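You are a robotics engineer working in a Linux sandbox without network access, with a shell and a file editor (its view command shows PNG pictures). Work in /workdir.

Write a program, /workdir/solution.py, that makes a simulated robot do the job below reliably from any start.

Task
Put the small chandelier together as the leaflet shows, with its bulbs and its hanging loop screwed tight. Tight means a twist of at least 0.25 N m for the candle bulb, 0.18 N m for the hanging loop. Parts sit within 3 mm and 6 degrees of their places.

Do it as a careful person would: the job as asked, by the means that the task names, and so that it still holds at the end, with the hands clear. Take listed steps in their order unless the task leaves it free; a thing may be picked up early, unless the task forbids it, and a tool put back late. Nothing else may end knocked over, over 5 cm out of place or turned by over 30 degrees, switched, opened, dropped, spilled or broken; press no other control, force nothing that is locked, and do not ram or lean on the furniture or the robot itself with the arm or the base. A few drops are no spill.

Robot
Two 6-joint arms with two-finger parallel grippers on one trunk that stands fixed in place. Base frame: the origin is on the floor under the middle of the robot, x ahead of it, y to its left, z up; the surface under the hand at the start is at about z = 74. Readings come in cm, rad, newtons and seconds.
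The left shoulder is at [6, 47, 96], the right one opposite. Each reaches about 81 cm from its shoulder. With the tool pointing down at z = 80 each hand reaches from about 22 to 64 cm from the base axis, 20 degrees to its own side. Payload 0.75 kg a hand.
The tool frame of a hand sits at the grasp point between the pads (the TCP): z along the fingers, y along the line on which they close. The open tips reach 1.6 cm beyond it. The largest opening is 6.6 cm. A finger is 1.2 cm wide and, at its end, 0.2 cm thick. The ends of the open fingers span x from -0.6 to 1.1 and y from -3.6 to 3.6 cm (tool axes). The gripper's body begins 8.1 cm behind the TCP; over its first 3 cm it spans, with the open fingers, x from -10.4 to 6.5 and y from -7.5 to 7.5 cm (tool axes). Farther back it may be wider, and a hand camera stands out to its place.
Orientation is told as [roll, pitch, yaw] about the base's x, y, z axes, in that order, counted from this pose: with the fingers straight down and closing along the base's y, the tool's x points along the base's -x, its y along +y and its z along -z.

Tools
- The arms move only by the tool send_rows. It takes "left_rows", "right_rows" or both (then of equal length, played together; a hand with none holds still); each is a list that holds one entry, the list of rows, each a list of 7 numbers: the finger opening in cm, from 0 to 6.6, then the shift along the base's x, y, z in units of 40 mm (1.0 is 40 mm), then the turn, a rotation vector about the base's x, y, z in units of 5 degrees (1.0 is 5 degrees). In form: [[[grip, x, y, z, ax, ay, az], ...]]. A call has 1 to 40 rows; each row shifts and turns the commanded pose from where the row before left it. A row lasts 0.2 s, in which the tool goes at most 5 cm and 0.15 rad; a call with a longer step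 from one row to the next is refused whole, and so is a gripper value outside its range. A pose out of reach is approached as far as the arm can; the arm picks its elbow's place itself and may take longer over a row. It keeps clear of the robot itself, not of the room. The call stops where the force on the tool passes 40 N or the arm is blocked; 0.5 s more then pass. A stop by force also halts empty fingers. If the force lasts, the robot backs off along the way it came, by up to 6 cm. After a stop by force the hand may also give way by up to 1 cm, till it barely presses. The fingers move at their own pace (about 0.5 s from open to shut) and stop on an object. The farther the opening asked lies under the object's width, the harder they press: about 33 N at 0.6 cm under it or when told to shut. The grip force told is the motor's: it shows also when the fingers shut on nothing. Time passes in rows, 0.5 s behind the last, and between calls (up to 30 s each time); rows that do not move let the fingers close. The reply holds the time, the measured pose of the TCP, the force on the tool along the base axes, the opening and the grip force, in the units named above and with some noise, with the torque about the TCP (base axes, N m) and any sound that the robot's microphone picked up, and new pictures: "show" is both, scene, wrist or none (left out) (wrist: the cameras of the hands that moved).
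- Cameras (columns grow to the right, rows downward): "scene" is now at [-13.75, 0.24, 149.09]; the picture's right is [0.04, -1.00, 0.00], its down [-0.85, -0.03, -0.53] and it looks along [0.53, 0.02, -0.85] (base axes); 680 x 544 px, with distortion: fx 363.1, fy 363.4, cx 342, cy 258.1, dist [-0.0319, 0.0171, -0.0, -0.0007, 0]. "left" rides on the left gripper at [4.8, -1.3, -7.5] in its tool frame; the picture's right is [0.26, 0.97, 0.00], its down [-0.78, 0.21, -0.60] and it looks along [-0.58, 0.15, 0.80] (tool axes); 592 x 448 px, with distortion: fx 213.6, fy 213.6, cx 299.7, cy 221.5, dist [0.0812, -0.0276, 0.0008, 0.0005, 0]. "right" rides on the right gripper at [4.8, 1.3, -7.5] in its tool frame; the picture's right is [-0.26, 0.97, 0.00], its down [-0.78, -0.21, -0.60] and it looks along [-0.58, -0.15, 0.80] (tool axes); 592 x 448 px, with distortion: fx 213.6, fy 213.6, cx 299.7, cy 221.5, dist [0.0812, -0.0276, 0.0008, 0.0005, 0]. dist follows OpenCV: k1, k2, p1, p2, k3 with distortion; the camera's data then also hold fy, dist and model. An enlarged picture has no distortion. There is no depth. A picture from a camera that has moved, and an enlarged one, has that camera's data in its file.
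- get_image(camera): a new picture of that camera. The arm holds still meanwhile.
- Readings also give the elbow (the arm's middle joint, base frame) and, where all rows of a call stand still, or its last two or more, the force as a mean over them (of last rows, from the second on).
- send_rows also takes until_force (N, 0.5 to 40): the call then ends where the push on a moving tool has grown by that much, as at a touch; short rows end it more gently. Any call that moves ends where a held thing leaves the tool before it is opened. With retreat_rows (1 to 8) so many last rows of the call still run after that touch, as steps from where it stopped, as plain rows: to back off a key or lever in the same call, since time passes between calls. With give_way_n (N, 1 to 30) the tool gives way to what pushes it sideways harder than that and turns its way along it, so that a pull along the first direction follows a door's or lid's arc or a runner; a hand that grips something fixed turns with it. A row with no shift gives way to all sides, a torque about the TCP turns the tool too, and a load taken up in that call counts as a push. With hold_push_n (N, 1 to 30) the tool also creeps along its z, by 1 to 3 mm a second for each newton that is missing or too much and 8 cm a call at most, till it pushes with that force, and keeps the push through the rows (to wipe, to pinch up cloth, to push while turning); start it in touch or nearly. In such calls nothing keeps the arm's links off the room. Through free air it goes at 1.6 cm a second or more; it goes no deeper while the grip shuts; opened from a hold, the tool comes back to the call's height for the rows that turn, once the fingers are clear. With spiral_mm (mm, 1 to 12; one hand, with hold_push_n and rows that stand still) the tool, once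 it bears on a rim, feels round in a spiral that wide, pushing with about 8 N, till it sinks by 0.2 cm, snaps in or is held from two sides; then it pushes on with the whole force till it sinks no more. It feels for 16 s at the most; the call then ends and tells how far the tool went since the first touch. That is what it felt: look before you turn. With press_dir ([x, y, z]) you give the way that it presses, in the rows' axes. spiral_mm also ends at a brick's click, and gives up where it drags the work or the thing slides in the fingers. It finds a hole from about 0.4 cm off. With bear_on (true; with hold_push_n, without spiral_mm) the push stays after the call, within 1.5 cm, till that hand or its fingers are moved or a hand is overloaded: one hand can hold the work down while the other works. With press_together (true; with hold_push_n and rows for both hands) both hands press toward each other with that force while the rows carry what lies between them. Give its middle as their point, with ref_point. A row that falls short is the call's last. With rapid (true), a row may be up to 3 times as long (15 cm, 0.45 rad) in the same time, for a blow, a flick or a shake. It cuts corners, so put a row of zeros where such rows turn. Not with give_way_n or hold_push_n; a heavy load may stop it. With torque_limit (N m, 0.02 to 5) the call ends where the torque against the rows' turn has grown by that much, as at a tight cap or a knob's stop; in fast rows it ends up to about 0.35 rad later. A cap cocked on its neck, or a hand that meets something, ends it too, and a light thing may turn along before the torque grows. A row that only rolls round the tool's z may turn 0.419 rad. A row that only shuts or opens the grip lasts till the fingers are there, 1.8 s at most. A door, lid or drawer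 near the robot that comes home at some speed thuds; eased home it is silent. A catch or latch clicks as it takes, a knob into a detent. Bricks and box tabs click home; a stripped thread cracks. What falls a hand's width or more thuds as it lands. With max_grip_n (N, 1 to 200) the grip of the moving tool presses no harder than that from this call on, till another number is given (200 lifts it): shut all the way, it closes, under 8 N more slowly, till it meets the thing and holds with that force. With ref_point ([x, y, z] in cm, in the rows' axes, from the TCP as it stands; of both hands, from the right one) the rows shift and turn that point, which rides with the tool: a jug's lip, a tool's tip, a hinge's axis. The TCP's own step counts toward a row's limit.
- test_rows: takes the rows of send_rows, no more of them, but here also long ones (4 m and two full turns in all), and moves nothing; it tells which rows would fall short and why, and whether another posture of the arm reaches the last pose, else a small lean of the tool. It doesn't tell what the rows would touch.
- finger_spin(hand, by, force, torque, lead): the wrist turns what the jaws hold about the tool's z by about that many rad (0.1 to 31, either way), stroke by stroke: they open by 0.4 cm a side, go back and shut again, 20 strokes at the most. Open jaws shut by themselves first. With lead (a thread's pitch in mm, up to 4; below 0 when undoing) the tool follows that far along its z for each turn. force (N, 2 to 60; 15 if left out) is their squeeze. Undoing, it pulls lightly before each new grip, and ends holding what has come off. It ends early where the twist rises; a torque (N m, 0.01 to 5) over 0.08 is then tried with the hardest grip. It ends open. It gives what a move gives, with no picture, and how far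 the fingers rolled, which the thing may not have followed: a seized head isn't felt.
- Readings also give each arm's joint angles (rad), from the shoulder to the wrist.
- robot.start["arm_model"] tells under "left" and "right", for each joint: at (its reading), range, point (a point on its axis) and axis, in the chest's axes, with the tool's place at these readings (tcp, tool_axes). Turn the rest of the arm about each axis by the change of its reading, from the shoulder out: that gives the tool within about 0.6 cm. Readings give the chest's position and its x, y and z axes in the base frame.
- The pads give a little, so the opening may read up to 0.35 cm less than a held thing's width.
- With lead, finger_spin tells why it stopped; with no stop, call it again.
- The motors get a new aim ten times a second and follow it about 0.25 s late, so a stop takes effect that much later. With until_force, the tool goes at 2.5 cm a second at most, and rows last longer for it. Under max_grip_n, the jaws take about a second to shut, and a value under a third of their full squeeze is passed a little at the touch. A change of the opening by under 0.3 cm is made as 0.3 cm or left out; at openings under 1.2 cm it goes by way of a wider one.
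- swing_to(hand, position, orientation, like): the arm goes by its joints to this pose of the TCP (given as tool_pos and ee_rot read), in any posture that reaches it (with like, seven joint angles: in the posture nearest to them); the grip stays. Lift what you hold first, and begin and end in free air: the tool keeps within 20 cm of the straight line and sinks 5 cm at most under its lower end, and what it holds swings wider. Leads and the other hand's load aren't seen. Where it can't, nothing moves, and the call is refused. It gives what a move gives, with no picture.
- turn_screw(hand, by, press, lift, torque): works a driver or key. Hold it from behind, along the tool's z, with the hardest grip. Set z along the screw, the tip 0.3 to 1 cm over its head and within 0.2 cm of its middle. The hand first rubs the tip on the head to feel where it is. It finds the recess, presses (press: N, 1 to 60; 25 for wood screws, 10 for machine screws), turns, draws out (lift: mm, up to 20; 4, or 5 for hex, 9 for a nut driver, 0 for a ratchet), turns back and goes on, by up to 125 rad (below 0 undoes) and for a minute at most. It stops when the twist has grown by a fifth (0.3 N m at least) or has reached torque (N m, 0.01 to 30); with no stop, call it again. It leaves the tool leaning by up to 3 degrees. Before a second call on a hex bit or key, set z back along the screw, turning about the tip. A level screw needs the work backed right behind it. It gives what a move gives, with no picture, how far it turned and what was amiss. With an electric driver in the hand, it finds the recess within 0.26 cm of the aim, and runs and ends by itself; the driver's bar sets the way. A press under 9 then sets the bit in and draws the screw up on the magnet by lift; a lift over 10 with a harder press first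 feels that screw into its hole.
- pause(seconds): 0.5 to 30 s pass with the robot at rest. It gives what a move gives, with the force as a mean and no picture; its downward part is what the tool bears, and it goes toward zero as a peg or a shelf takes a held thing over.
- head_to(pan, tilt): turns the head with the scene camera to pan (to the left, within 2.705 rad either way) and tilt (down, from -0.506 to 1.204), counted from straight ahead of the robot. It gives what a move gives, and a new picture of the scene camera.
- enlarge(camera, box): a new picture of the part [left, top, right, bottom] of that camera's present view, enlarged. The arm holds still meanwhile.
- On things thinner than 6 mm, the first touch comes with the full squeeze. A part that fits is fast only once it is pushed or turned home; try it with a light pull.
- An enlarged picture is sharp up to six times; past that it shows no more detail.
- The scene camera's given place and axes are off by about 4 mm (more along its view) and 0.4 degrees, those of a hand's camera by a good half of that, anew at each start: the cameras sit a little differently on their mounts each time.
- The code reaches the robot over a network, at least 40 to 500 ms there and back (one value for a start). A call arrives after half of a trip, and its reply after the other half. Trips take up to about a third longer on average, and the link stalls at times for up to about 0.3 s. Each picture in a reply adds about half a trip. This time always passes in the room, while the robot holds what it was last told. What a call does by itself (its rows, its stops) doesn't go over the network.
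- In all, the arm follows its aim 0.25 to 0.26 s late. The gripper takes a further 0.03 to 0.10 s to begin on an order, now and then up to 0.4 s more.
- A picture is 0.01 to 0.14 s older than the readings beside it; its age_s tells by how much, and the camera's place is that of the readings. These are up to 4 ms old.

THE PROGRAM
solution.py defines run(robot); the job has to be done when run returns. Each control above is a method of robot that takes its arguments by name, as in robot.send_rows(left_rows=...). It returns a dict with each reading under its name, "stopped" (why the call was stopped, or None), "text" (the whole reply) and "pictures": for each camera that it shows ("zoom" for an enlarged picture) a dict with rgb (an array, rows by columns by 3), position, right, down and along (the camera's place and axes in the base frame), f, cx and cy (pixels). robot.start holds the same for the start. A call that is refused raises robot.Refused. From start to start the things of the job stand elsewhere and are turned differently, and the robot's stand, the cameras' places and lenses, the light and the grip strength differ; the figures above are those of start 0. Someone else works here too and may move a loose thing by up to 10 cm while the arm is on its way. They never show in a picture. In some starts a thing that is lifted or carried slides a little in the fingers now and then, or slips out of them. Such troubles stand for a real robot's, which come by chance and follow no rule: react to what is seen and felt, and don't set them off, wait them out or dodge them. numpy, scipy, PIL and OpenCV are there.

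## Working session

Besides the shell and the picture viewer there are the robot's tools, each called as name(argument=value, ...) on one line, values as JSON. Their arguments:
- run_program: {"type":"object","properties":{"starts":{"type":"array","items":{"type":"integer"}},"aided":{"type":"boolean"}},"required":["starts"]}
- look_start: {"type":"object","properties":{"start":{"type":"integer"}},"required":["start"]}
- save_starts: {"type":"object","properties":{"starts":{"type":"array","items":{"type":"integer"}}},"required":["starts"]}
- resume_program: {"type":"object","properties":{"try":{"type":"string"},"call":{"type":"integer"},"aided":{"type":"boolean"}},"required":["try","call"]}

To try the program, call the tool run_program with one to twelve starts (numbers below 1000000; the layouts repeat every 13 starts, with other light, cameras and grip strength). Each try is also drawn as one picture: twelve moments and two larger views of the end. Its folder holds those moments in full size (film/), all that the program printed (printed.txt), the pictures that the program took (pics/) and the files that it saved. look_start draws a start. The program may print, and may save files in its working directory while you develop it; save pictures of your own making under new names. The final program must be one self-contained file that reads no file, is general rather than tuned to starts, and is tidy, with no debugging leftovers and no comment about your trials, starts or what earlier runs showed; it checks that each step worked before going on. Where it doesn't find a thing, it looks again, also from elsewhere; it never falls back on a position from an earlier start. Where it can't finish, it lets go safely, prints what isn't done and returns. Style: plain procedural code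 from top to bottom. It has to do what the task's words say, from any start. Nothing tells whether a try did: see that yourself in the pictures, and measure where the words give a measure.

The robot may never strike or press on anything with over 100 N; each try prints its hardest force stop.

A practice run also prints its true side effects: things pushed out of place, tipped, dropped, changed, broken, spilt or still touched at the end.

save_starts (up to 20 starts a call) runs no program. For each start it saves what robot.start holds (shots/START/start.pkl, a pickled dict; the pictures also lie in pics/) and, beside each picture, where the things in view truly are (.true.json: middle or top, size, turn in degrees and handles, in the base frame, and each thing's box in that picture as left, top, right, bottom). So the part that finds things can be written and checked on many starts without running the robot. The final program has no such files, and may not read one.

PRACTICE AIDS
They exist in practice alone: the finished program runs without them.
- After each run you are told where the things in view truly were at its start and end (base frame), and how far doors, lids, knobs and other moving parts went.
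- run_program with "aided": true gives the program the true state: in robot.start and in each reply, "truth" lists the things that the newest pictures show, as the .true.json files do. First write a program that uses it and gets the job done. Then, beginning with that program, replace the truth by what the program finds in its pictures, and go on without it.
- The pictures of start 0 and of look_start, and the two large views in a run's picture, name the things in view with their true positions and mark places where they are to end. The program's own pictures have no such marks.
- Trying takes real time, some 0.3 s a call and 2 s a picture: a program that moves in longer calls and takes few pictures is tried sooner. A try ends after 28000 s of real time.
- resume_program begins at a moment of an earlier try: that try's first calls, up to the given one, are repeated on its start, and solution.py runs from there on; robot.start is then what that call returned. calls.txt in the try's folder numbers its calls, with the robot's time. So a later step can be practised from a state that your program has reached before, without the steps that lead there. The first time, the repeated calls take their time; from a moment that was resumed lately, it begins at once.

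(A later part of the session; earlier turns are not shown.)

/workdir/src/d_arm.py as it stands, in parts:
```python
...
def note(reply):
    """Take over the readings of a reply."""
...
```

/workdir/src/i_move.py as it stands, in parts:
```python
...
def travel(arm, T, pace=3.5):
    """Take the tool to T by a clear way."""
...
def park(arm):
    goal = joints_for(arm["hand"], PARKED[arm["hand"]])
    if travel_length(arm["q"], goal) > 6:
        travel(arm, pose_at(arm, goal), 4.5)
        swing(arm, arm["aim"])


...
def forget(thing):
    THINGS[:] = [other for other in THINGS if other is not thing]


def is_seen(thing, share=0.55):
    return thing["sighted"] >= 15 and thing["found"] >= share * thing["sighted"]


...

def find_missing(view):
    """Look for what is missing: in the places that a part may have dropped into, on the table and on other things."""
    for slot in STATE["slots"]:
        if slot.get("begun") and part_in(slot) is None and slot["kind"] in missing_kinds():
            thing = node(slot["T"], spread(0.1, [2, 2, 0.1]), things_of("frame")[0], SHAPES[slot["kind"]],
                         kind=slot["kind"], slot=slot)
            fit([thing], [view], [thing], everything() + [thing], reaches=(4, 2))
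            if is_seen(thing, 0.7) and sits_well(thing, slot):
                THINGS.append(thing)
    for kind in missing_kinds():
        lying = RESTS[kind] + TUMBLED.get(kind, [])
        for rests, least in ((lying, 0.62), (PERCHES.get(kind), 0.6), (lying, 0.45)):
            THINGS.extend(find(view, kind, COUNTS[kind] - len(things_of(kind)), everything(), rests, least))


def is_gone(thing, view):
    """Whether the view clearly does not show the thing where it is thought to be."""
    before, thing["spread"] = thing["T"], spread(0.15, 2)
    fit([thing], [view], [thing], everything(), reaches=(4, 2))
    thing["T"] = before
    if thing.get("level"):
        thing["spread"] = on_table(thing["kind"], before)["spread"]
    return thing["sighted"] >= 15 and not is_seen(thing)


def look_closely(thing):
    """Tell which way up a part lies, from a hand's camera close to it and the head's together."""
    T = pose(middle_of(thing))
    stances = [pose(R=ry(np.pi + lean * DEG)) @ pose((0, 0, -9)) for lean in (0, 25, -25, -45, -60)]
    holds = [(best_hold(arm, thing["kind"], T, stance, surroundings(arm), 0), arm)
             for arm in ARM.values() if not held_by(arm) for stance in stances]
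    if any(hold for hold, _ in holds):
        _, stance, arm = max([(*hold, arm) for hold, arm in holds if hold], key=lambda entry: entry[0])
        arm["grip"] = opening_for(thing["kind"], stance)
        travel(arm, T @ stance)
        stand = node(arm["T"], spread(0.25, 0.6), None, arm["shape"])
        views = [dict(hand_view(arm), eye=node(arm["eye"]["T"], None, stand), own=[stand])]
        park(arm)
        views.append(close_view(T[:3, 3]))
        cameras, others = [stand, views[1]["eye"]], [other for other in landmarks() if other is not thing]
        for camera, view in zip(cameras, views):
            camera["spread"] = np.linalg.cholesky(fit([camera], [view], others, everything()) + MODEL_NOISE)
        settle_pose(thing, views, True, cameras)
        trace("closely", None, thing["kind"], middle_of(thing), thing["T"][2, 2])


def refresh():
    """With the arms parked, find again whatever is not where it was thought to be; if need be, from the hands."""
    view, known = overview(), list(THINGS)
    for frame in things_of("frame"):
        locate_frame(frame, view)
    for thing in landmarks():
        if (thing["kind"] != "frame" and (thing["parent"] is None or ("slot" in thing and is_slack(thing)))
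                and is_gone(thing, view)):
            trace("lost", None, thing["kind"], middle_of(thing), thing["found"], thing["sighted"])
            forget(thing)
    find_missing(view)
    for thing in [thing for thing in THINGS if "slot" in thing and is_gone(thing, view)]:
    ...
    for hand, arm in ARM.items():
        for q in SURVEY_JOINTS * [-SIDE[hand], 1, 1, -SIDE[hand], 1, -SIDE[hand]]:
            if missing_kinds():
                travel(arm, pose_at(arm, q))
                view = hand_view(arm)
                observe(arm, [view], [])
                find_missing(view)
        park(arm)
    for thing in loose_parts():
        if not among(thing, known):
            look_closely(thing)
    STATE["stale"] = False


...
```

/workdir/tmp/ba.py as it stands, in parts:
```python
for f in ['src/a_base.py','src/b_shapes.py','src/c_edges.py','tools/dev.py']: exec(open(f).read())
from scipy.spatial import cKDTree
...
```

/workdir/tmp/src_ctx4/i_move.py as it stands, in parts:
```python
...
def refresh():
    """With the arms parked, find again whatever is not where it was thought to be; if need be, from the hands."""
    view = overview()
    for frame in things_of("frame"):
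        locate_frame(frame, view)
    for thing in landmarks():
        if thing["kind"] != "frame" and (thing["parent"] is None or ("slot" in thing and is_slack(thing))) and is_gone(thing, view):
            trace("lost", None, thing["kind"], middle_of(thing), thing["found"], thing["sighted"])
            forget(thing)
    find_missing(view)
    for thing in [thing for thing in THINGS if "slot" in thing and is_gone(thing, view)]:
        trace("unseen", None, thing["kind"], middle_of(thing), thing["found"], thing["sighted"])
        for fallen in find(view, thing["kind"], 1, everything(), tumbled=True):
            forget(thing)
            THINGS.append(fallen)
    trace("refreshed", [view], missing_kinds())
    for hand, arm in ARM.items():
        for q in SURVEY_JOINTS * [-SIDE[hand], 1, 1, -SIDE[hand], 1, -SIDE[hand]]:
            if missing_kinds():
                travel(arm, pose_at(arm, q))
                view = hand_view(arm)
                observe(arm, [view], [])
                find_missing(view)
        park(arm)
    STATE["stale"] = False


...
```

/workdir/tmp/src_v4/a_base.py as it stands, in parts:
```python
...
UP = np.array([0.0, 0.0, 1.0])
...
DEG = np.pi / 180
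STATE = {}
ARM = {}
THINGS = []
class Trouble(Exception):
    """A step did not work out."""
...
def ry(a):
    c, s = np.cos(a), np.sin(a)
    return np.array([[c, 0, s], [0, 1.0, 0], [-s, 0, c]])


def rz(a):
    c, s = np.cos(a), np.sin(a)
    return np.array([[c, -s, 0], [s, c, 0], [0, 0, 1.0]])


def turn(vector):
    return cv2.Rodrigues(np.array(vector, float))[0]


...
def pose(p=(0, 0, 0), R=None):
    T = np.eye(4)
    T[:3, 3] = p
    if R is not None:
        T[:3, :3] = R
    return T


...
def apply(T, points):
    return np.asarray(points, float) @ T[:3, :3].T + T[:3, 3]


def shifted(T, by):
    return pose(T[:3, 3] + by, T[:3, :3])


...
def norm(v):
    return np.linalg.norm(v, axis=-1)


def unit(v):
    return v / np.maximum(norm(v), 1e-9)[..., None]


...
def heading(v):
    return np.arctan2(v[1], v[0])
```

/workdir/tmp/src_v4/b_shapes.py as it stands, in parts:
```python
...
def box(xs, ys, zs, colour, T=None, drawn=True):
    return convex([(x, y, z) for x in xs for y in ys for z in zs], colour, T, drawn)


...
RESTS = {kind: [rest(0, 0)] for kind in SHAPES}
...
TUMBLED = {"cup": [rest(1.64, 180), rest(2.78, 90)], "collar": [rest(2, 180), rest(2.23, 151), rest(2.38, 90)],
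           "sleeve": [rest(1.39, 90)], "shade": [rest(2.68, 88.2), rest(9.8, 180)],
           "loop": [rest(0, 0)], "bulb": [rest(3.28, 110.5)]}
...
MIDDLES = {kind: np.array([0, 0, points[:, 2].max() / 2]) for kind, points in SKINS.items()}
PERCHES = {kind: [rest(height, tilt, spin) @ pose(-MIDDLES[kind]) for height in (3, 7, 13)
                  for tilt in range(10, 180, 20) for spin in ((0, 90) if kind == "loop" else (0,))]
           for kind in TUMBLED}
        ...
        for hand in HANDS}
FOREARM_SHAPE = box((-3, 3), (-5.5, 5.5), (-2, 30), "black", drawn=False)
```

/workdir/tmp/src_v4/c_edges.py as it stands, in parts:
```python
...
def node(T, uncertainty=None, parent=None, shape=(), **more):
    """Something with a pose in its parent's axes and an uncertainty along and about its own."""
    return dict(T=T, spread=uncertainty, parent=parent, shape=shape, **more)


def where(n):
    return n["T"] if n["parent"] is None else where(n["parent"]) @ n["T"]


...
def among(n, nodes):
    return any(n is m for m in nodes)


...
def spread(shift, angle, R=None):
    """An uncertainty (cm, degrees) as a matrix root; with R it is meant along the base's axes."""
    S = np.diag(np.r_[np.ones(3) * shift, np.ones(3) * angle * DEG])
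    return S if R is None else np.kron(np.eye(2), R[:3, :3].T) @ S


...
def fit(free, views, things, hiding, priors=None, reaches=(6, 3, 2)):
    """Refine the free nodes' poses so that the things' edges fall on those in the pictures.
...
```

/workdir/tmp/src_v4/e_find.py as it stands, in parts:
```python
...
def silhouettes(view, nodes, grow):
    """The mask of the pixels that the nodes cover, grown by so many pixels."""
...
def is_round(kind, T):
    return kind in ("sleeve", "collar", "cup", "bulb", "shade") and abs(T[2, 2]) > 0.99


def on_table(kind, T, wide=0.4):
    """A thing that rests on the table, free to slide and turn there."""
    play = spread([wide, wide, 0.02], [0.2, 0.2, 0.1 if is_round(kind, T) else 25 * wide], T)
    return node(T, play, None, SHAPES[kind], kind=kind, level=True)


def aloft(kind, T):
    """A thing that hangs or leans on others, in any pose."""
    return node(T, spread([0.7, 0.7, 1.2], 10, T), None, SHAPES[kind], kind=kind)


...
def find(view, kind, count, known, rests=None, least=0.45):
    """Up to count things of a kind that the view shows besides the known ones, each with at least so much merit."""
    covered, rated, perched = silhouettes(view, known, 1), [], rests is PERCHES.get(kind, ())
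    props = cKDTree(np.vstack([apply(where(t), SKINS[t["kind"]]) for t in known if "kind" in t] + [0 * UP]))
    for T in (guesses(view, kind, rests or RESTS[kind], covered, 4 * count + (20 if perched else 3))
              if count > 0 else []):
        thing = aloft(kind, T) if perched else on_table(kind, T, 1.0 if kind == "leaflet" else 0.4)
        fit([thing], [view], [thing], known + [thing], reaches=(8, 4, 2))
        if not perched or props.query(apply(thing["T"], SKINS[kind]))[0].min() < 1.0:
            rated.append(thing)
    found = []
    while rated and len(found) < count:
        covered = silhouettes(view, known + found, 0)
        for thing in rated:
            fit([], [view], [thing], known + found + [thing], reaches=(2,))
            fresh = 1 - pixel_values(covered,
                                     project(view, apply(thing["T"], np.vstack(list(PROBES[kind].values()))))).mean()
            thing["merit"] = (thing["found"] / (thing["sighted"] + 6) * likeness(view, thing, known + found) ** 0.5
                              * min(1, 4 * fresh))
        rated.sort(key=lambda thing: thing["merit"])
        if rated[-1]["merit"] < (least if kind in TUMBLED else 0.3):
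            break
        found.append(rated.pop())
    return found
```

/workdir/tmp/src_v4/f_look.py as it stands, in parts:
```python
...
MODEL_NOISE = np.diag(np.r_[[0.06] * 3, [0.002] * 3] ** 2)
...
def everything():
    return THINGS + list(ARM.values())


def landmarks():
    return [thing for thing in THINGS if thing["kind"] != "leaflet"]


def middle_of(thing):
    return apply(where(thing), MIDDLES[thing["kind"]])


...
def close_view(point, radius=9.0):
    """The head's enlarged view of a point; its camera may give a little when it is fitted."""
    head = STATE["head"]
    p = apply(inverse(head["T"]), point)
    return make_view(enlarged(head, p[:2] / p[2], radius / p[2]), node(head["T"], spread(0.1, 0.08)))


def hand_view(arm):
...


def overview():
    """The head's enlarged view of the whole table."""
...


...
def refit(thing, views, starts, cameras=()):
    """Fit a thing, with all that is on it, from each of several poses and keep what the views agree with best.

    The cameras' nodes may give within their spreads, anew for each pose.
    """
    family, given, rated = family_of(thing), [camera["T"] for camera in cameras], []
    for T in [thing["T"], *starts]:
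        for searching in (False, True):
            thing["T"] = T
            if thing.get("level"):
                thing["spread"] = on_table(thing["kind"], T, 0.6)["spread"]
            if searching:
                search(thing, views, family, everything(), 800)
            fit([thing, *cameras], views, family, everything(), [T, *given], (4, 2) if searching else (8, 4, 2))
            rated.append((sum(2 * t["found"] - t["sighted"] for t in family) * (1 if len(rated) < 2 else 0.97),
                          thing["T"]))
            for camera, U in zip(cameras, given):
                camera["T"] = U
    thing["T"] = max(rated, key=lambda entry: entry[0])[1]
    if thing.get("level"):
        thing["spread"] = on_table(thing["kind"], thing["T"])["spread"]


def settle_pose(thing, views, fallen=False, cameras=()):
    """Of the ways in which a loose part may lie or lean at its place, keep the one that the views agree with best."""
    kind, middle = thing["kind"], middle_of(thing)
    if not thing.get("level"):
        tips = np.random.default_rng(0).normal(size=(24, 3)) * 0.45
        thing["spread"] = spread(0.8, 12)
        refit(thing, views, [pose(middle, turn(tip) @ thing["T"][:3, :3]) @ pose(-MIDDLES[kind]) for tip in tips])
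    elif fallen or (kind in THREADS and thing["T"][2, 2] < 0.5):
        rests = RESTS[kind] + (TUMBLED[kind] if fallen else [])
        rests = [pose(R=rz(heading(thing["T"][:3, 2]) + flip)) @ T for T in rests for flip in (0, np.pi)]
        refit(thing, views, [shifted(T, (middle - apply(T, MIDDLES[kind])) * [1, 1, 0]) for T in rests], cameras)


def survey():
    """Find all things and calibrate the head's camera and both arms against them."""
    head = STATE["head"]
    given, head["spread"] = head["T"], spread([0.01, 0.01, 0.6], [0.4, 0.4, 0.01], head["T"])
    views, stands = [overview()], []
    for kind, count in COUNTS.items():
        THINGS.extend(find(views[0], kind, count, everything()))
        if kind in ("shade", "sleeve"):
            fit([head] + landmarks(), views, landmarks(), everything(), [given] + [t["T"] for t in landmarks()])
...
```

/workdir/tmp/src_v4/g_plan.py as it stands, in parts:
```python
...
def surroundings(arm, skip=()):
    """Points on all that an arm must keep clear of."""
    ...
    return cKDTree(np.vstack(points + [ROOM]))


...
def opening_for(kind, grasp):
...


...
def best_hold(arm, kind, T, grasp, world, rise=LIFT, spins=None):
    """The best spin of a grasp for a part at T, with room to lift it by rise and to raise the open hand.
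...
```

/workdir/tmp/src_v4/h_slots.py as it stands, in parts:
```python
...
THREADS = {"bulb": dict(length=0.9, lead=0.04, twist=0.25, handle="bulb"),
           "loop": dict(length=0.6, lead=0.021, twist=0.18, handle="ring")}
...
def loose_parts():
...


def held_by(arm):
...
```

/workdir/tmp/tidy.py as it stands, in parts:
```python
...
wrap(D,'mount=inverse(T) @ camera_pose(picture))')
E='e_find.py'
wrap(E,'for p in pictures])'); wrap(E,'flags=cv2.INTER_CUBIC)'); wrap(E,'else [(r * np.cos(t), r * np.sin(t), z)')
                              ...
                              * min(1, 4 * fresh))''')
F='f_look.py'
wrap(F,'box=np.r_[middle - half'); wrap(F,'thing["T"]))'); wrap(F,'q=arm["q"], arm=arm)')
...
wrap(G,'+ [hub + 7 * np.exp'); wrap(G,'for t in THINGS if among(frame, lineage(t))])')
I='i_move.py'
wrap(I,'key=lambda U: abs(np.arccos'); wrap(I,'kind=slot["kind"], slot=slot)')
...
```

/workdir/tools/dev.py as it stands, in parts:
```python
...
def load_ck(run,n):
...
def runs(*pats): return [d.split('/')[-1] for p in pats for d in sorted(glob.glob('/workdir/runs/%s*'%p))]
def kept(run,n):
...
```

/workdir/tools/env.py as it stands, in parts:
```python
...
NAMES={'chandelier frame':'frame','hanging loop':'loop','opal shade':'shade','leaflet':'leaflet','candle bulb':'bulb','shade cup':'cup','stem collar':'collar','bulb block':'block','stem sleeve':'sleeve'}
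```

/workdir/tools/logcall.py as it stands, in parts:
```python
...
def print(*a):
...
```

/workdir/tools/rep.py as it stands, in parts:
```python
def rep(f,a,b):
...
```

View /workdir/tmp/m.png

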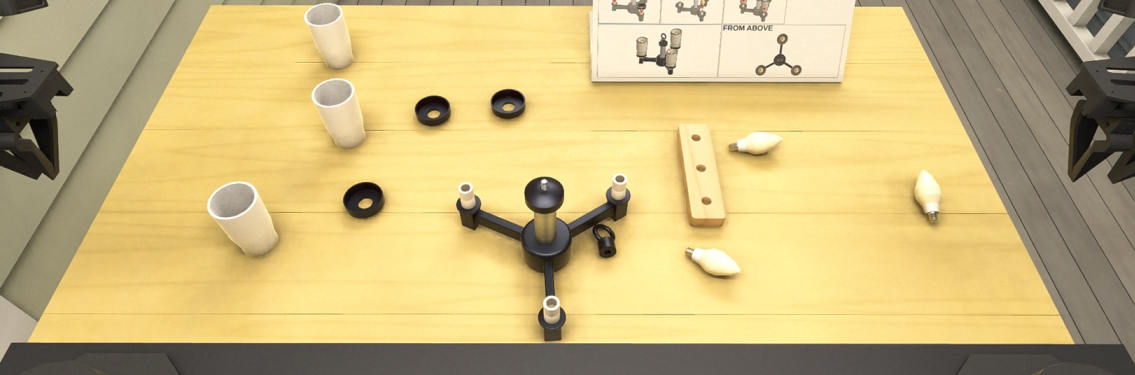

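```bash
cd /workdir && python - <<'E'
exec(open('tools/rep.py').read())
rep('b_shapes.py','''FOREARM_SHAPE = box((-3, 3), (-5.5, 5.5), (-2, 30), "black", drawn=False)
''','''FOREARM_SHAPE = box((-3, 3), (-5.5, 5.5), (-2, 30), "black", drawn=False)
CROSSBAR = box((6, 18.2), (-61, 61), (77, 83), "black", drawn=False)
''')
rep('f_look.py','''    return THINGS + list(ARM.values())
''','''    return THINGS + list(ARM.values()) + [node(pose(), shape=[CROSSBAR])]
''')
rep('e_find.py','''    covered, rated, perched = silhouettes(view, known, 1), [], rests is PERCHES.get(kind, ())
''','''    lookalikes = [n for n in known if n.get("kind") != "block"]
    covered, rated, perched = silhouettes(view, lookalikes, 1), [], rests is PERCHES.get(kind, ())
''')
rep('e_find.py','''        covered = silhouettes(view, known + found, 0)''','''        covered = silhouettes(view, lookalikes + found, 0)''')
rep('f_look.py','''            rated.append((sum(2 * t["found"] - t["sighted"] for t in family) * (1 if len(rated) < 2 else 0.97),
                          thing["T"]))
''','''            rated.append((sum(2 * t["found"] - t["sighted"] for t in family) * (1 if len(rated) < 2 else 0.97),
                          dict(T=thing["T"], found=thing["found"], sighted=thing["sighted"])))
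''')
rep('f_look.py','''    thing["T"] = max(rated, key=lambda entry: entry[0])[1]
''','''    thing.update(max(rated, key=lambda entry: entry[0])[1])
''')
s=open('src/f_look.py').read(); a=s.index('def settle_pose'); b=s.index('def survey')
s=s[:a]+'''def settle_pose(thing, views, cameras=()):
    """Of the ways in which a loose part may lean at its place, or point if it lies, keep what fits the views best."""
    kind, middle = thing["kind"], middle_of(thing)
    if not thing.get("level"):
        thing["spread"], tips = spread(0.8, 12), np.random.default_rng(0).normal(size=(24, 3)) * 0.45
        refit(thing, views, [pose(middle, turn(tip) @ thing["T"][:3, :3]) @ pose(-MIDDLES[kind]) for tip in tips],
              cameras)
    elif kind in THREADS and thing["T"][2, 2] < 0.5:
        refit(thing, views, ways_to_lie(thing, RESTS[kind], UP), cameras)


def ways_to_lie(thing, rests, sight):
    """Poses on the table, along a part's heading or against it, that lie on a line of sight through its middle."""
    turned = [pose(R=rz(heading(thing["T"][:3, 2]) + flip)) @ T for T in rests for flip in (0, np.pi)]
    shifts = [middle_of(thing) - apply(T, MIDDLES[thing["kind"]]) for T in turned]
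    return [shifted(T, shift - sight * shift[2] / sight[2]) for T, shift in zip(turned, shifts)]


'''+s[b:]
open('src/f_look.py','w').write(s)
s=open('src/i_move.py').read()
a=s.index('def find_missing'); b=s.index('def is_gone'); c=s.index('def look_closely'); d=s.index('def refresh')
fm=s[a:b]; gone=s[b:c]
lc='''def look_closely(thing, sight):
    """Make sure of a part seen along a line of sight, and of how it lies, by a hand's camera and the head's."""
    kind, guess, T, views, cameras = thing["kind"], thing["T"], pose(middle_of(thing)), [], []
    stances = [pose(R=ry(np.pi + lean * DEG)) @ pose((0, 0, -9)) for lean in (0, 25, -25, -45, -60)]
    holds = [(best_hold(arm, kind, T, stance, surroundings(arm), 0), arm)
             for arm in ARM.values() if not held_by(arm) for stance in stances]
    if any(hold for hold, _ in holds):
        _, stance, arm = max([(*hold, arm) for hold, arm in holds if hold], key=lambda entry: entry[0])
        arm["grip"] = opening_for(kind, stance)
        travel(arm, T @ stance)
        cameras.append(node(arm["T"], spread(0.25, 0.6), None, arm["shape"]))
        views.append(dict(hand_view(arm), eye=node(arm["eye"]["T"], None, cameras[0]), own=cameras[:1]))
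        park(arm)
    views.append(close_view(T[:3, 3]))
    cameras.append(views[-1]["eye"])
    for camera, view in zip(cameras, views):
        covariance = fit([camera], [view], [other for other in landmarks() if other is not thing], everything())
        camera["spread"] = np.linalg.cholesky(covariance + MODEL_NOISE)
    lying = ways_to_lie(thing, RESTS[kind] + TUMBLED[kind], sight)
    thing.update(on_table(kind, lying[0]))
    refit(thing, views, lying[1:], cameras)
    trace("lying", views, kind, middle_of(thing), thing["T"][2, 2], thing["found"], thing["sighted"])
    if not is_seen(thing, 0.8):
        level = dict(thing)
        thing.update(aloft(kind, guess), level=False)
        settle_pose(thing, views, cameras)
        trace("aloft", views, kind, middle_of(thing), thing["T"][2, 2], thing["found"], thing["sighted"])
        if 2 * thing["found"] - thing["sighted"] < 2.15 * level["found"] - level["sighted"]:
            thing.update(level)
    return is_seen(thing)


'''
fm=fm.rstrip('\n')+'''
    eye = where(view["eye"])[:3, 3]
    for thing in loose_parts():
        if not among(thing, known):
            for arm in ARM.values():
                park(arm)
            if not look_closely(thing, middle_of(thing) - eye):
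                forget(thing)


'''
fm=fm.replace('''    for slot in STATE["slots"]:''','''    known = list(THINGS)
    for slot in STATE["slots"]:''')
s=s[:a]+lc+fm+gone+s[d:]
open('src/i_move.py','w').write(s)
rep('i_move.py','''    view, known = overview(), list(THINGS)
''','''    view = overview()
''')
rep('i_move.py','''    for thing in loose_parts():
        if not among(thing, known):
            look_closely(thing)
    STATE["stale"] = False''','''    STATE["stale"] = False''')
rep('i_move.py','''    find_missing(view)
    for thing in [thing for thing in THINGS if "slot" in thing and is_gone(thing, view)]:
        trace("unseen", None, thing["kind"], middle_of(thing), thing["found"], thing["sighted"])
        for fallen in find(view, thing["kind"], 1, everything(), RESTS[thing["kind"]] + TUMBLED[thing["kind"]], 0.55):
            forget(thing)
            THINGS.append(fallen)
''','''    find_missing(view)
    for thing in [thing for thing in THINGS if "slot" in thing and is_gone(thing, view)]:
        trace("unseen", None, thing["kind"], middle_of(thing), thing["found"], thing["sighted"])
        if find(view, thing["kind"], 1, everything(), RESTS[thing["kind"]] + TUMBLED[thing["kind"]], 0.55):
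            forget(thing)
            find_missing(view)
''')
E
cat >> tools/dev.py <<'E'
class Kept:
    """replay of a refresh from kept pictures: hand pictures in their order, head zooms by the nearest box"""
    Refused=Done
    def __init__(s,run,n):
        import os
        s.run=run; s.L=pickle.load(open('/workdir/runs/%s/log.pkl'%run,'rb')); s.n=n; s.has=lambda i:os.path.exists('/workdir/runs/%s/pic%04d.pkl'%(run,i+1))
        load_ck(run,n); STATE['robot']=s; s.last=next(e[2] for e in s.L[n-1::-1] if 'left_tool_pos' in e[2])
    def move(s,**k):
        while s.n<len(s.L) and s.L[s.n][0] not in('get_image','enlarge'): s.last=s.L[s.n][2]; s.n+=1
        return dict(s.last,stopped=None)
    send_rows=swing_to=pause=move
    def get_image(s,camera,box=None):
        note(s.move())
        if not s.has(s.n): raise Trouble('REPLAY over')
        s.n+=1
        if s.L[s.n-1][1]['camera']!=camera: return s.get_image(camera,box)
        return dict(pictures=kept(s.run,s.n),stopped=None)
    enlarge=get_image
E
cat > tmp/lookre.py <<'E'
exec(open('tools/env.py').read())
import re
INV={v:k for k,v in NAMES.items()}
MSG=[]
def trace(t,v,*a):
    if t in('lying','aloft'): MSG.append('%s %s %.1f %d/%d=%.2f'%(t,a[1].round(1),a[2],a[3],a[4],a[3]/max(a[4],1)))
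part=int(sys.argv[1]); k=0
for r in runs('034'):
    for l in open('runs/%s/trace.txt'%r):
        if l.startswith('#LOOK'):
            k+=1; w=l.split(); n=int(w[1]); kind=w[3]
            if k%2!=part and part<2 or len(sys.argv)>2 and '%s@%d'%(r[9:],n) not in sys.argv[2:]: continue
            R=Kept(r,n); t=THINGS[int(w[2])]; MSG.clear(); t0=time.time()
            try: ok=look_closely(t,middle_of(t)-STATE['head']['T'][:3,3])
            except Trouble as e: ok=e
            ts=[x for e in R.L[max(n-3,0):n+12] for x in (lambda u:u['things'] if isinstance(u,dict) else u)(e[2].get('truth') or []) if x['name']==INV[kind]]
            x=min(ts,key=lambda x:norm(np.array(x['centre'])-middle_of(t))) if ts else None
            print(r[9:],n,kind,' | '.join(MSG),ok,'L' if t['level'] else 'A','|| true',x and (x['centre'],'%.1f'%np.cos(x['tilt']*DEG)),'%.0fs'%(time.time()-t0),flush=True)
E
export OMP_NUM_THREADS=1; python tmp/lookre.py 0 > tmp/o0.txt 2>&1 & python tmp/lookre.py 1 > tmp/o1.txt 2>&1; wait; sort -n tmp/o0.txt tmp/o1.txt
```

```text
0 346 cup lying [ 23.7 -18.1  74.8] 1.0 163/180=0.91 True L || true ([23.1, -18.1, 74.8], '1.0') 1s
0 402 cup lying [ 60.1 -14.5  74.8] 1.0 158/174=0.91 True L || true ([59.3, -14.5, 74.8], '1.0') 1s
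0 407 bulb lying [56.9 22.2 75.6] -0.0 127/138=0.92 True L || true ([55.9, 22.0, 75.7], '-0.0') 1s
0 556 cup lying [61.8 21.5 74.8] 1.0 158/182=0.87 True L || true ([60.7, 21.4, 74.8], '1.0') 1s
0 561 bulb lying [52.1 22.2 75.6] -0.0 121/140=0.86 True L || true ([51.1, 22.0, 75.6], '-0.0') 1s
0 589 cup lying [65.5 25.8 74.8] 1.0 157/175=0.90 True L || true ([64.3, 25.8, 74.8], '1.0') 1s
0 594 bulb lying [56.5 28.4 75.6] -0.0 42/67=0.63 | aloft [56.5 28.4 75.6] 0.3 66/69=0.96 True A || true ([55.4, 28.2, 75.6], '0.3') 2s
0 618 cup lying [34.4 23.9 74.8] -1.0 178/194=0.92 True L || true ([33.7, 23.7, 74.9], '-1.0') 1s
0 62 cup lying [33.7 14.9 74.8] 1.0 151/180=0.84 True L || true ([32.8, 14.8, 74.8], '1.0') 1s
0 67 cup lying [38.6 17.9 74.8] 1.0 161/180=0.89 True L || true ([37.7, 17.8, 74.8], '1.0') 1s
1 206 collar lying [50.7  9.7 75. ] 1.0 104/109=0.95 True L || true ([50.7, 10.3, 75.0], '1.0') 1s
1 507 cup lying [59.1 30.7 74.8] 1.0 104/119=0.87 True L || true ([59.0, 31.4, 74.8], '1.0') 1s
1 530 cup lying [45.2 35.4 74.8] 1.0 137/168=0.82 True L || true ([45.1, 35.9, 74.8], '1.0') 1s
1 67 sleeve lying [40.9 -0.1 75.4] -0.0 157/186=0.84 True L || true ([40.9, 0.5, 75.3], '0.0') 1s
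1 89 sleeve lying [29.9 -5.4 75.4] 0.0 160/213=0.75 | aloft [29.9 -5.4 75.3] 0.0 164/213=0.77 True L || true ([30.0, -4.9, 75.3], '0.0') 2s
2 171 loop lying [37.  -5.2 74.9] -0.3 96/136=0.71 | aloft [37.  -5.3 75. ] -0.1 140/141=0.99 True A || true ([37.0, -5.1, 75.1], '-0.1') 2s
2 346 cup lying [49.4 -0.9 74.8] 1.0 143/164=0.87 True L || true ([49.3, -0.6, 74.8], '1.0') 1s
2 377 cup lying [48.9 -1.  74.8] 1.0 143/166=0.86 True L || true ([48.9, -0.8, 74.8], '1.0') 1s
2 437 cup lying [39.9 22.3 74.8] 1.0 147/169=0.87 True L || true ([40.0, 22.3, 74.9], '1.0') 1s
2 866 shade lying [43.2 34.1 76.9] 0.0 269/275=0.98 True L || true ([43.1, 34.2, 76.8], '0.0') 1s
107 255 loop lying [ 28.9 -13.4  74.9] -0.3 147/175=0.84 True L || true ([28.3, -13.2, 75.0], '-0.2') 1s
107 260 bulb lying [ 19.7 -16.   75.9] -0.4 22/45=0.49 | aloft [ 21.1 -14.6  75.8] -0.3 35/77=0.45 False L || true ([19.7, -14.7, 75.6], '0.3') 2s
107 408 bulb  REPLAY over L || true ([26.0, -5.5, 75.7], '-0.0') 0s
107 43 bulb lying [48.5 42.9 75.6] 0.3 136/145=0.94 True L || true ([48.3, 42.8, 75.6], '0.3') 1s
107 520 cup lying [31.8 -5.4 74.8] 1.0 171/198=0.86 True L || true ([31.3, -5.3, 74.8], '1.0') 1s
107 525 bulb lying [24.7  2.7 75.6] -0.0 134/152=0.88 True L || true ([24.2, 2.7, 75.7], '-0.0') 1s
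107 530 bulb lying [ 19.9 -15.4  75.6] 0.3 21/48=0.44 | aloft [ 20.7 -14.9  74.9] 0.6 61/66=0.92 True A || true ([19.7, -14.7, 75.6], '0.3') 2s
107 568 bulb lying [80.  -3.5 75.6] 0.3 0/0=0.00 | aloft [79.9 -3.5 75.6] -0.0 0/0=0.00 False A || true ([48.3, 42.8, 75.6], '0.3') 0s
107 568 bulb lying [85.  -3.8 75.6] 0.3 0/0=0.00 | aloft [84.9 -3.8 75.6] -0.0 0/0=0.00 False A || true ([48.3, 42.8, 75.6], '0.3') 0s
107 568 cup lying [22.5  3.2 74.8] -1.0 129/158=0.82 True L || true ([22.2, 3.3, 74.9], '-1.0') 1s
107 594 cup lying [22.3  2.5 74.8] -1.0 125/154=0.81 True L || true ([21.9, 2.6, 74.8], '-1.0') 1s
107 599 bulb  REPLAY over L || true ([48.3, 42.8, 75.6], '0.3') 0s
107 599 bulb  REPLAY over L || true ([48.3, 42.8, 75.6], '0.3') 0s
107 762 bulb lying [79.4 -3.9 75.6] 0.3 0/0=0.00 | aloft [79.3 -3.9 75.6] -0.0 0/0=0.00 False A || true ([39.1, -6.2, 84.6], '1.0') 0s
108 198 loop lying [ 52.1 -13.6  74.9] -0.3 145/146=0.99 True L || true ([51.7, -13.5, 74.9], '-0.3') 1s
108 368 cup lying [48.2 35.4 74.8] 1.0 148/167=0.89 True L || true ([48.1, 35.4, 74.8], '1.0') 1s
108 467 cup lying [30.  28.6 76.8] -0.0 46/131=0.35 | aloft [30.5 28.3 76.5] 0.5 148/158=0.94 True A || true ([30.3, 28.3, 76.7], '0.5') 2s
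108 500 cup lying [28.9 31.6 74.8] 1.0 165/180=0.92 True L || true ([28.9, 31.6, 74.9], '1.0') 1s
108 618 bulb lying [36.8 10.3 75.6] -0.0 146/151=0.97 True L || true ([36.6, 10.4, 75.7], '-0.0') 1s
108 823 bulb lying [35.  10.5 75.6] -0.0 152/167=0.91 True L || true ([34.8, 10.6, 75.7], '-0.0') 1s
109 128 collar lying [ 43.8 -31.6  75.4] -0.9 15/101=0.15 | aloft [ 43.9 -29.   77.2] -0.6 73/143=0.51 False A || true ([56.4, -9.4, 77.2], '1.0') 1s
110 123 bulb lying [43.  19.8 75.6] 0.3 129/141=0.91 True L || true ([42.9, 19.5, 75.6], '0.3') 1s
110 145 collar lying [47.3 -8.5 75. ] 1.0 88/99=0.89 True L || true ([47.1, -8.8, 75.0], '1.0') 1s
110 878 shade lying [ 37.8 -45.5  76.8] 0.0 351/392=0.90 True L || true ([37.4, -45.7, 76.8], '0.0') 1s
111 425 cup lying [63.5 24.  74.8] 1.0 150/167=0.90 True L || true ([64.2, 23.4, 74.8], '1.0') 1s
111 430 bulb lying [64.4 49.  75.6] 0.3 111/123=0.90 True L || true ([65.2, 48.5, 75.6], '0.3') 1s
111 870 shade lying [49.3 31.3 78.9] 1.0 416/428=0.97 True L || true ([50.1, 30.9, 78.9], '1.0') 1s
112 117 collar lying [ 54.1 -34.   75. ] 1.0 112/116=0.97 True L || true ([54.3, -33.8, 75.0], '1.0') 1s
112 139 collar lying [43.3 -0.2 75. ] -1.0 79/87=0.91 True L || true ([43.6, 0.0, 75.0], '-1.0') 1s
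112 201 collar lying [25.  22.8 75. ] -1.0 115/132=0.87 True L || true ([25.5, 22.8, 75.0], '-1.0') 1s
112 241 collar lying [28.9 25.5 75. ] -1.0 110/127=0.87 True L || true ([29.3, 25.6, 75.0], '-1.0') 1s
112 502 cup lying [ 31.6 -12.9  74.8] 1.0 175/198=0.88 True L || true ([31.8, -12.7, 74.8], '1.0') 1s
112 524 cup lying [ 43.5 -10.   76.8] -0.0 95/105=0.90 True L || true ([43.7, -9.8, 76.8], '0.0') 1s
113 172 collar lying [42.6  2.2 75. ] -1.0 101/108=0.94 True L || true None 1s
113 271 loop lying [ 57.2 -25.   74.9] -0.3 107/122=0.88 True L || true ([57.6, -24.5, 74.9], '-0.3') 1s
113 43 cup lying [ 30.2 -17.8  74.8] 1.0 157/179=0.88 True L || true ([30.5, -17.4, 74.8], '1.0') 1s
113 441 cup lying [ 50.4 -13.6  74.8] 1.0 54/83=0.65 | aloft [ 50.2 -13.5  76.1] -0.8 146/164=0.89 True A || true ([50.3, -13.0, 76.4], '-0.8') 2s
113 488 shade lying [74.9 17.4 78.9] 1.0 320/354=0.90 True L || true ([74.9, 18.0, 78.9], '1.0') 1s
113 509 cup lying [63.3 23.  74.8] 1.0 146/162=0.90 True L || true ([63.3, 23.4, 74.9], '1.0') 1s
113 595 cup lying [42.4 10.7 76.8] -0.0 49/107=0.46 | aloft [42.6 10.6 76.4] 0.4 132/135=0.98 True A || true ([42.6, 11.0, 76.7], '0.4') 2s
113 738 bulb lying [35.7 20.1 75.6] -0.0 126/138=0.91 True L || true ([35.7, 20.5, 75.7], '-0.0') 1s
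114 182 collar lying [ 38.5 -21.1  75. ] -1.0 92/108=0.85 True L || true ([38.5, -20.6, 75.0], '-1.0') 1s
114 204 collar lying [ 41.1 -29.4  75. ] -1.0 93/111=0.84 True L || true ([40.9, -28.9, 75.0], '-1.0') 1s
114 245 collar lying [ 38.5 -46.4  75. ] -1.0 83/106=0.78 | aloft [ 38.7 -46.5  74.8] -1.0 88/110=0.80 True L || true ([38.3, -45.8, 75.0], '-1.0') 1s
114 268 collar lying [ 38.  -48.5  75. ] -1.0 89/106=0.84 True L || true ([37.9, -47.8, 75.0], '-1.0') 1s
114 290 collar lying [ 40.8 -46.2  75. ] -1.0 87/105=0.83 True L || true ([40.6, -45.6, 75.0], '-1.0') 1s
115 169 loop lying [25.9  5.5 74.9] -0.3 123/152=0.81 True L || true ([25.7, 5.7, 74.9], '-0.3') 1s
115 384 cup lying [49.7 27.9 74.8] 1.0 135/158=0.85 True L || true ([49.4, 27.9, 74.8], '1.0') 1s
115 448 cup lying [34.1 22.5 74.8] 1.0 150/169=0.89 True L || true ([33.9, 22.5, 74.8], '1.0') 1s
115 642 bulb  REPLAY over L || true ([61.7, -18.9, 75.6], '-0.0') 0s
```

```bash
cd /workdir && python - <<'E'
exec(open('tools/rep.py').read())
rep('f_look.py','''ways_to_lie(thing, RESTS[kind], UP), cameras)''','''ways_to_lie(thing, RESTS[kind], 180, UP), cameras)''')
rep('f_look.py','''def ways_to_lie(thing, rests, sight):
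    """Poses on the table, along a part's heading or against it, that lie on a line of sight through its middle."""
    turned = [pose(R=rz(heading(thing["T"][:3, 2]) + flip)) @ T for T in rests for flip in (0, np.pi)]
''','''def ways_to_lie(thing, rests, step, sight):
    """Poses on the table, turned in steps of so many degrees, on a line of sight through a part's middle."""
    turned = [pose(R=rz(heading(thing["T"][:3, 2]) + angle * DEG)) @ T
              for T in rests for angle in ([0] if is_round(thing["kind"], T) else range(0, 360, step))]
''')
rep('i_move.py','''TUMBLED[kind], sight)''','''TUMBLED[kind], 20, sight)''')
E
cat > tmp/margin.py <<'E'
exec(open('tools/env.py').read())
_refit=refit
def refit(thing,views,starts,cameras=()):
    al=[thing['T'],*starts]; res=[]
    for T in al:
        if abs(T[2,2])>.99:
            thing['T']=T; _refit(thing,views,[],cameras); res.append('%+.0f: %d/%d %d'%(T[2,2],thing['found'],thing['sighted'],2*thing['found']-thing['sighted']))
    print('   ',res,end=''); raise Trouble('x')
for r in runs('034'):
    for l in open('runs/%s/trace.txt'%r):
        w=l.split()
        if l.startswith('#LOOK') and w[3] in('cup','collar') and w[-1]=='True' and w[-2] in('1.0','-1.0'):
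            print(r[9:],w[1],w[3],w[-2],end='')
            for off in (0,.8):
                R=Kept(r,int(w[1])); t=THINGS[int(w[2])]; s=middle_of(t)-STATE['head']['T'][:3,3]
                t['T']=shifted(t['T'],-float(w[-2])*off*unit(s*[1,1,0]))
                try: look_closely(t,s)
                except Trouble: pass
            print()
E
export OMP_NUM_THREADS=1; python tmp/lookre.py 2 0@594 107@260 107@530 109@128 2@171 113@441 1@89 > tmp/o0.txt 2>&1 & python tmp/margin.py; wait; cat tmp/o0.txt
```

```text
0 62 cup 1.0    ['+1: 151/180 122', '-1: 105/181 29']    ['+1: 151/181 121', '-1: 102/181 23']
0 67 cup 1.0    ['+1: 161/180 142', '-1: 130/181 79']    ['+1: 160/179 141', '-1: 108/181 35']
0 346 cup 1.0    ['+1: 163/180 146', '-1: 127/177 77']    ['+1: 162/180 144', '-1: 99/177 21']
0 402 cup 1.0    ['+1: 158/174 142', '-1: 117/175 59']    ['+1: 157/174 140', '-1: 114/175 53']
0 556 cup 1.0    ['+1: 158/182 134', '-1: 129/179 79']    ['+1: 157/182 132', '-1: 107/179 35']
0 589 cup 1.0    ['+1: 157/175 139', '-1: 120/173 67']    ['+1: 157/175 139', '-1: 118/173 63']
0 618 cup -1.0    ['+1: 130/191 69', '-1: 178/194 162']    ['+1: 126/190 62', '-1: 179/194 164']
1 206 collar 1.0    ['+1: 104/109 99', '-1: 56/112 0']    ['+1: 104/109 99', '-1: 72/109 35']
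1 507 cup 1.0    ['+1: 104/119 89', '-1: 82/116 48']    ['+1: 104/119 89', '-1: 83/117 49']
1 530 cup 1.0    ['+1: 137/168 106', '-1: 108/166 50']    ['+1: 137/168 106', '-1: 108/166 50']
107 520 cup 1.0    ['+1: 171/198 144', '-1: 142/200 84']    ['+1: 171/198 144', '-1: 142/200 84']
107 568 cup -1.0    ['+1: 93/151 35', '-1: 129/158 100']    ['+1: 87/151 23', '-1: 129/160 98']
107 594 cup -1.0    ['+1: 88/145 31', '-1: 125/154 96']    ['+1: 73/140 6', '-1: 124/155 93']
108 368 cup 1.0    ['+1: 148/167 129', '-1: 126/168 84']    ['+1: 148/167 129', '-1: 125/168 82']
108 500 cup 1.0    ['+1: 165/180 150', '-1: 121/172 70']    ['+1: 165/180 150', '-1: 121/172 70']
110 145 collar 1.0    ['+1: 88/99 77', '-1: 58/100 16']    ['+1: 87/99 75', '-1: 60/99 21']
111 425 cup 1.0    ['+1: 150/167 133', '-1: 121/166 76']    ['+1: 150/167 133', '-1: 121/166 76']
112 117 collar 1.0    ['+1: 112/116 108', '-1: 89/117 61']    ['+1: 112/116 108', '-1: 90/117 63']
112 201 collar -1.0    ['+1: 85/135 35', '-1: 115/132 98']    ['+1: 85/135 35', '-1: 115/132 98']
112 241 collar -1.0    ['+1: 78/129 27', '-1: 110/127 93']    ['+1: 82/129 35', '-1: 109/127 91']
112 502 cup 1.0    ['+1: 175/198 152', '-1: 128/198 58']    ['+1: 175/198 152', '-1: 128/198 58']
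113 43 cup 1.0    ['+1: 157/179 135', '-1: 116/179 53']    ['+1: 157/179 135', '-1: 118/180 56']
113 172 collar -1.0    ['+1: 52/107 -3', '-1: 101/108 94']    ['+1: 56/96 16', '-1: 101/108 94']
113 509 cup 1.0    ['+1: 146/162 130', '-1: 120/161 79']    ['+1: 145/162 128', '-1: 121/161 81']
114 182 collar -1.0    ['+1: 82/106 58', '-1: 92/108 76']    ['+1: 82/106 58', '-1: 93/109 77']
114 204 collar -1.0    ['+1: 51/112 -10', '-1: 93/111 75']    ['+1: 78/112 44', '-1: 91/109 73']
114 245 collar -1.0    ['+1: 56/108 4', '-1: 83/106 60']    ['+1: 71/108 34', '-1: 83/106 60']
114 268 collar -1.0    ['+1: 54/106 2', '-1: 89/106 72']    ['+1: 71/106 36', '-1: 88/106 70']
114 290 collar -1.0    ['+1: 56/107 5', '-1: 87/105 69']    ['+1: 78/107 49', '-1: 86/105 67']
115 384 cup 1.0    ['+1: 135/158 112', '-1: 107/155 59']    ['+1: 134/158 110', '-1: 108/155 61']
115 448 cup 1.0    ['+1: 150/169 131', '-1: 117/170 64']    ['+1: 150/169 131', '-1: 96/170 22']
2 346 cup 1.0    ['+1: 143/164 122', '-1: 114/158 70']    ['+1: 142/164 120', '-1: 111/157 65']
2 377 cup 1.0    ['+1: 143/166 120', '-1: 109/161 57']    ['+1: 142/166 118', '-1: 107/161 53']
2 437 cup 1.0    ['+1: 147/169 125', '-1: 121/168 74']    ['+1: 147/169 125', '-1: 121/168 74']
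0 594 bulb lying [56.5 28.4 75.6] 0.3 62/70=0.89 True L || true ([55.4, 28.2, 75.6], '0.3') 3s
1 89 sleeve lying [29.9 -5.4 75.4] -0.0 165/213=0.77 | aloft [29.9 -5.4 75.3] 0.0 164/213=0.77 True L || true ([30.0, -4.9, 75.3], '0.0') 2s
107 260 bulb lying [ 20.2 -14.9  75.6] 0.3 49/54=0.91 True L || true ([19.7, -14.7, 75.6], '0.3') 3s
107 530 bulb lying [ 20.3 -14.7  75.6] -0.0 63/70=0.90 True L || true ([19.7, -14.7, 75.6], '0.3') 3s
109 128 collar lying [ 43.8 -31.6  75.4] -0.9 15/101=0.15 | aloft [ 43.9 -29.   77.2] -0.6 73/143=0.51 False A || true ([56.4, -9.4, 77.2], '1.0') 2s
113 441 cup lying [ 50.4 -13.6  74.8] 1.0 54/83=0.65 | aloft [ 50.2 -13.5  76.1] -0.8 146/164=0.89 True A || true ([50.3, -13.0, 76.4], '-0.8') 2s
2 171 loop lying [37.  -5.2 74.9] -0.3 100/136=0.74 | aloft [37.  -5.3 75. ] -0.1 140/141=0.99 True A || true ([37.0, -5.1, 75.1], '-0.1') 4s
```

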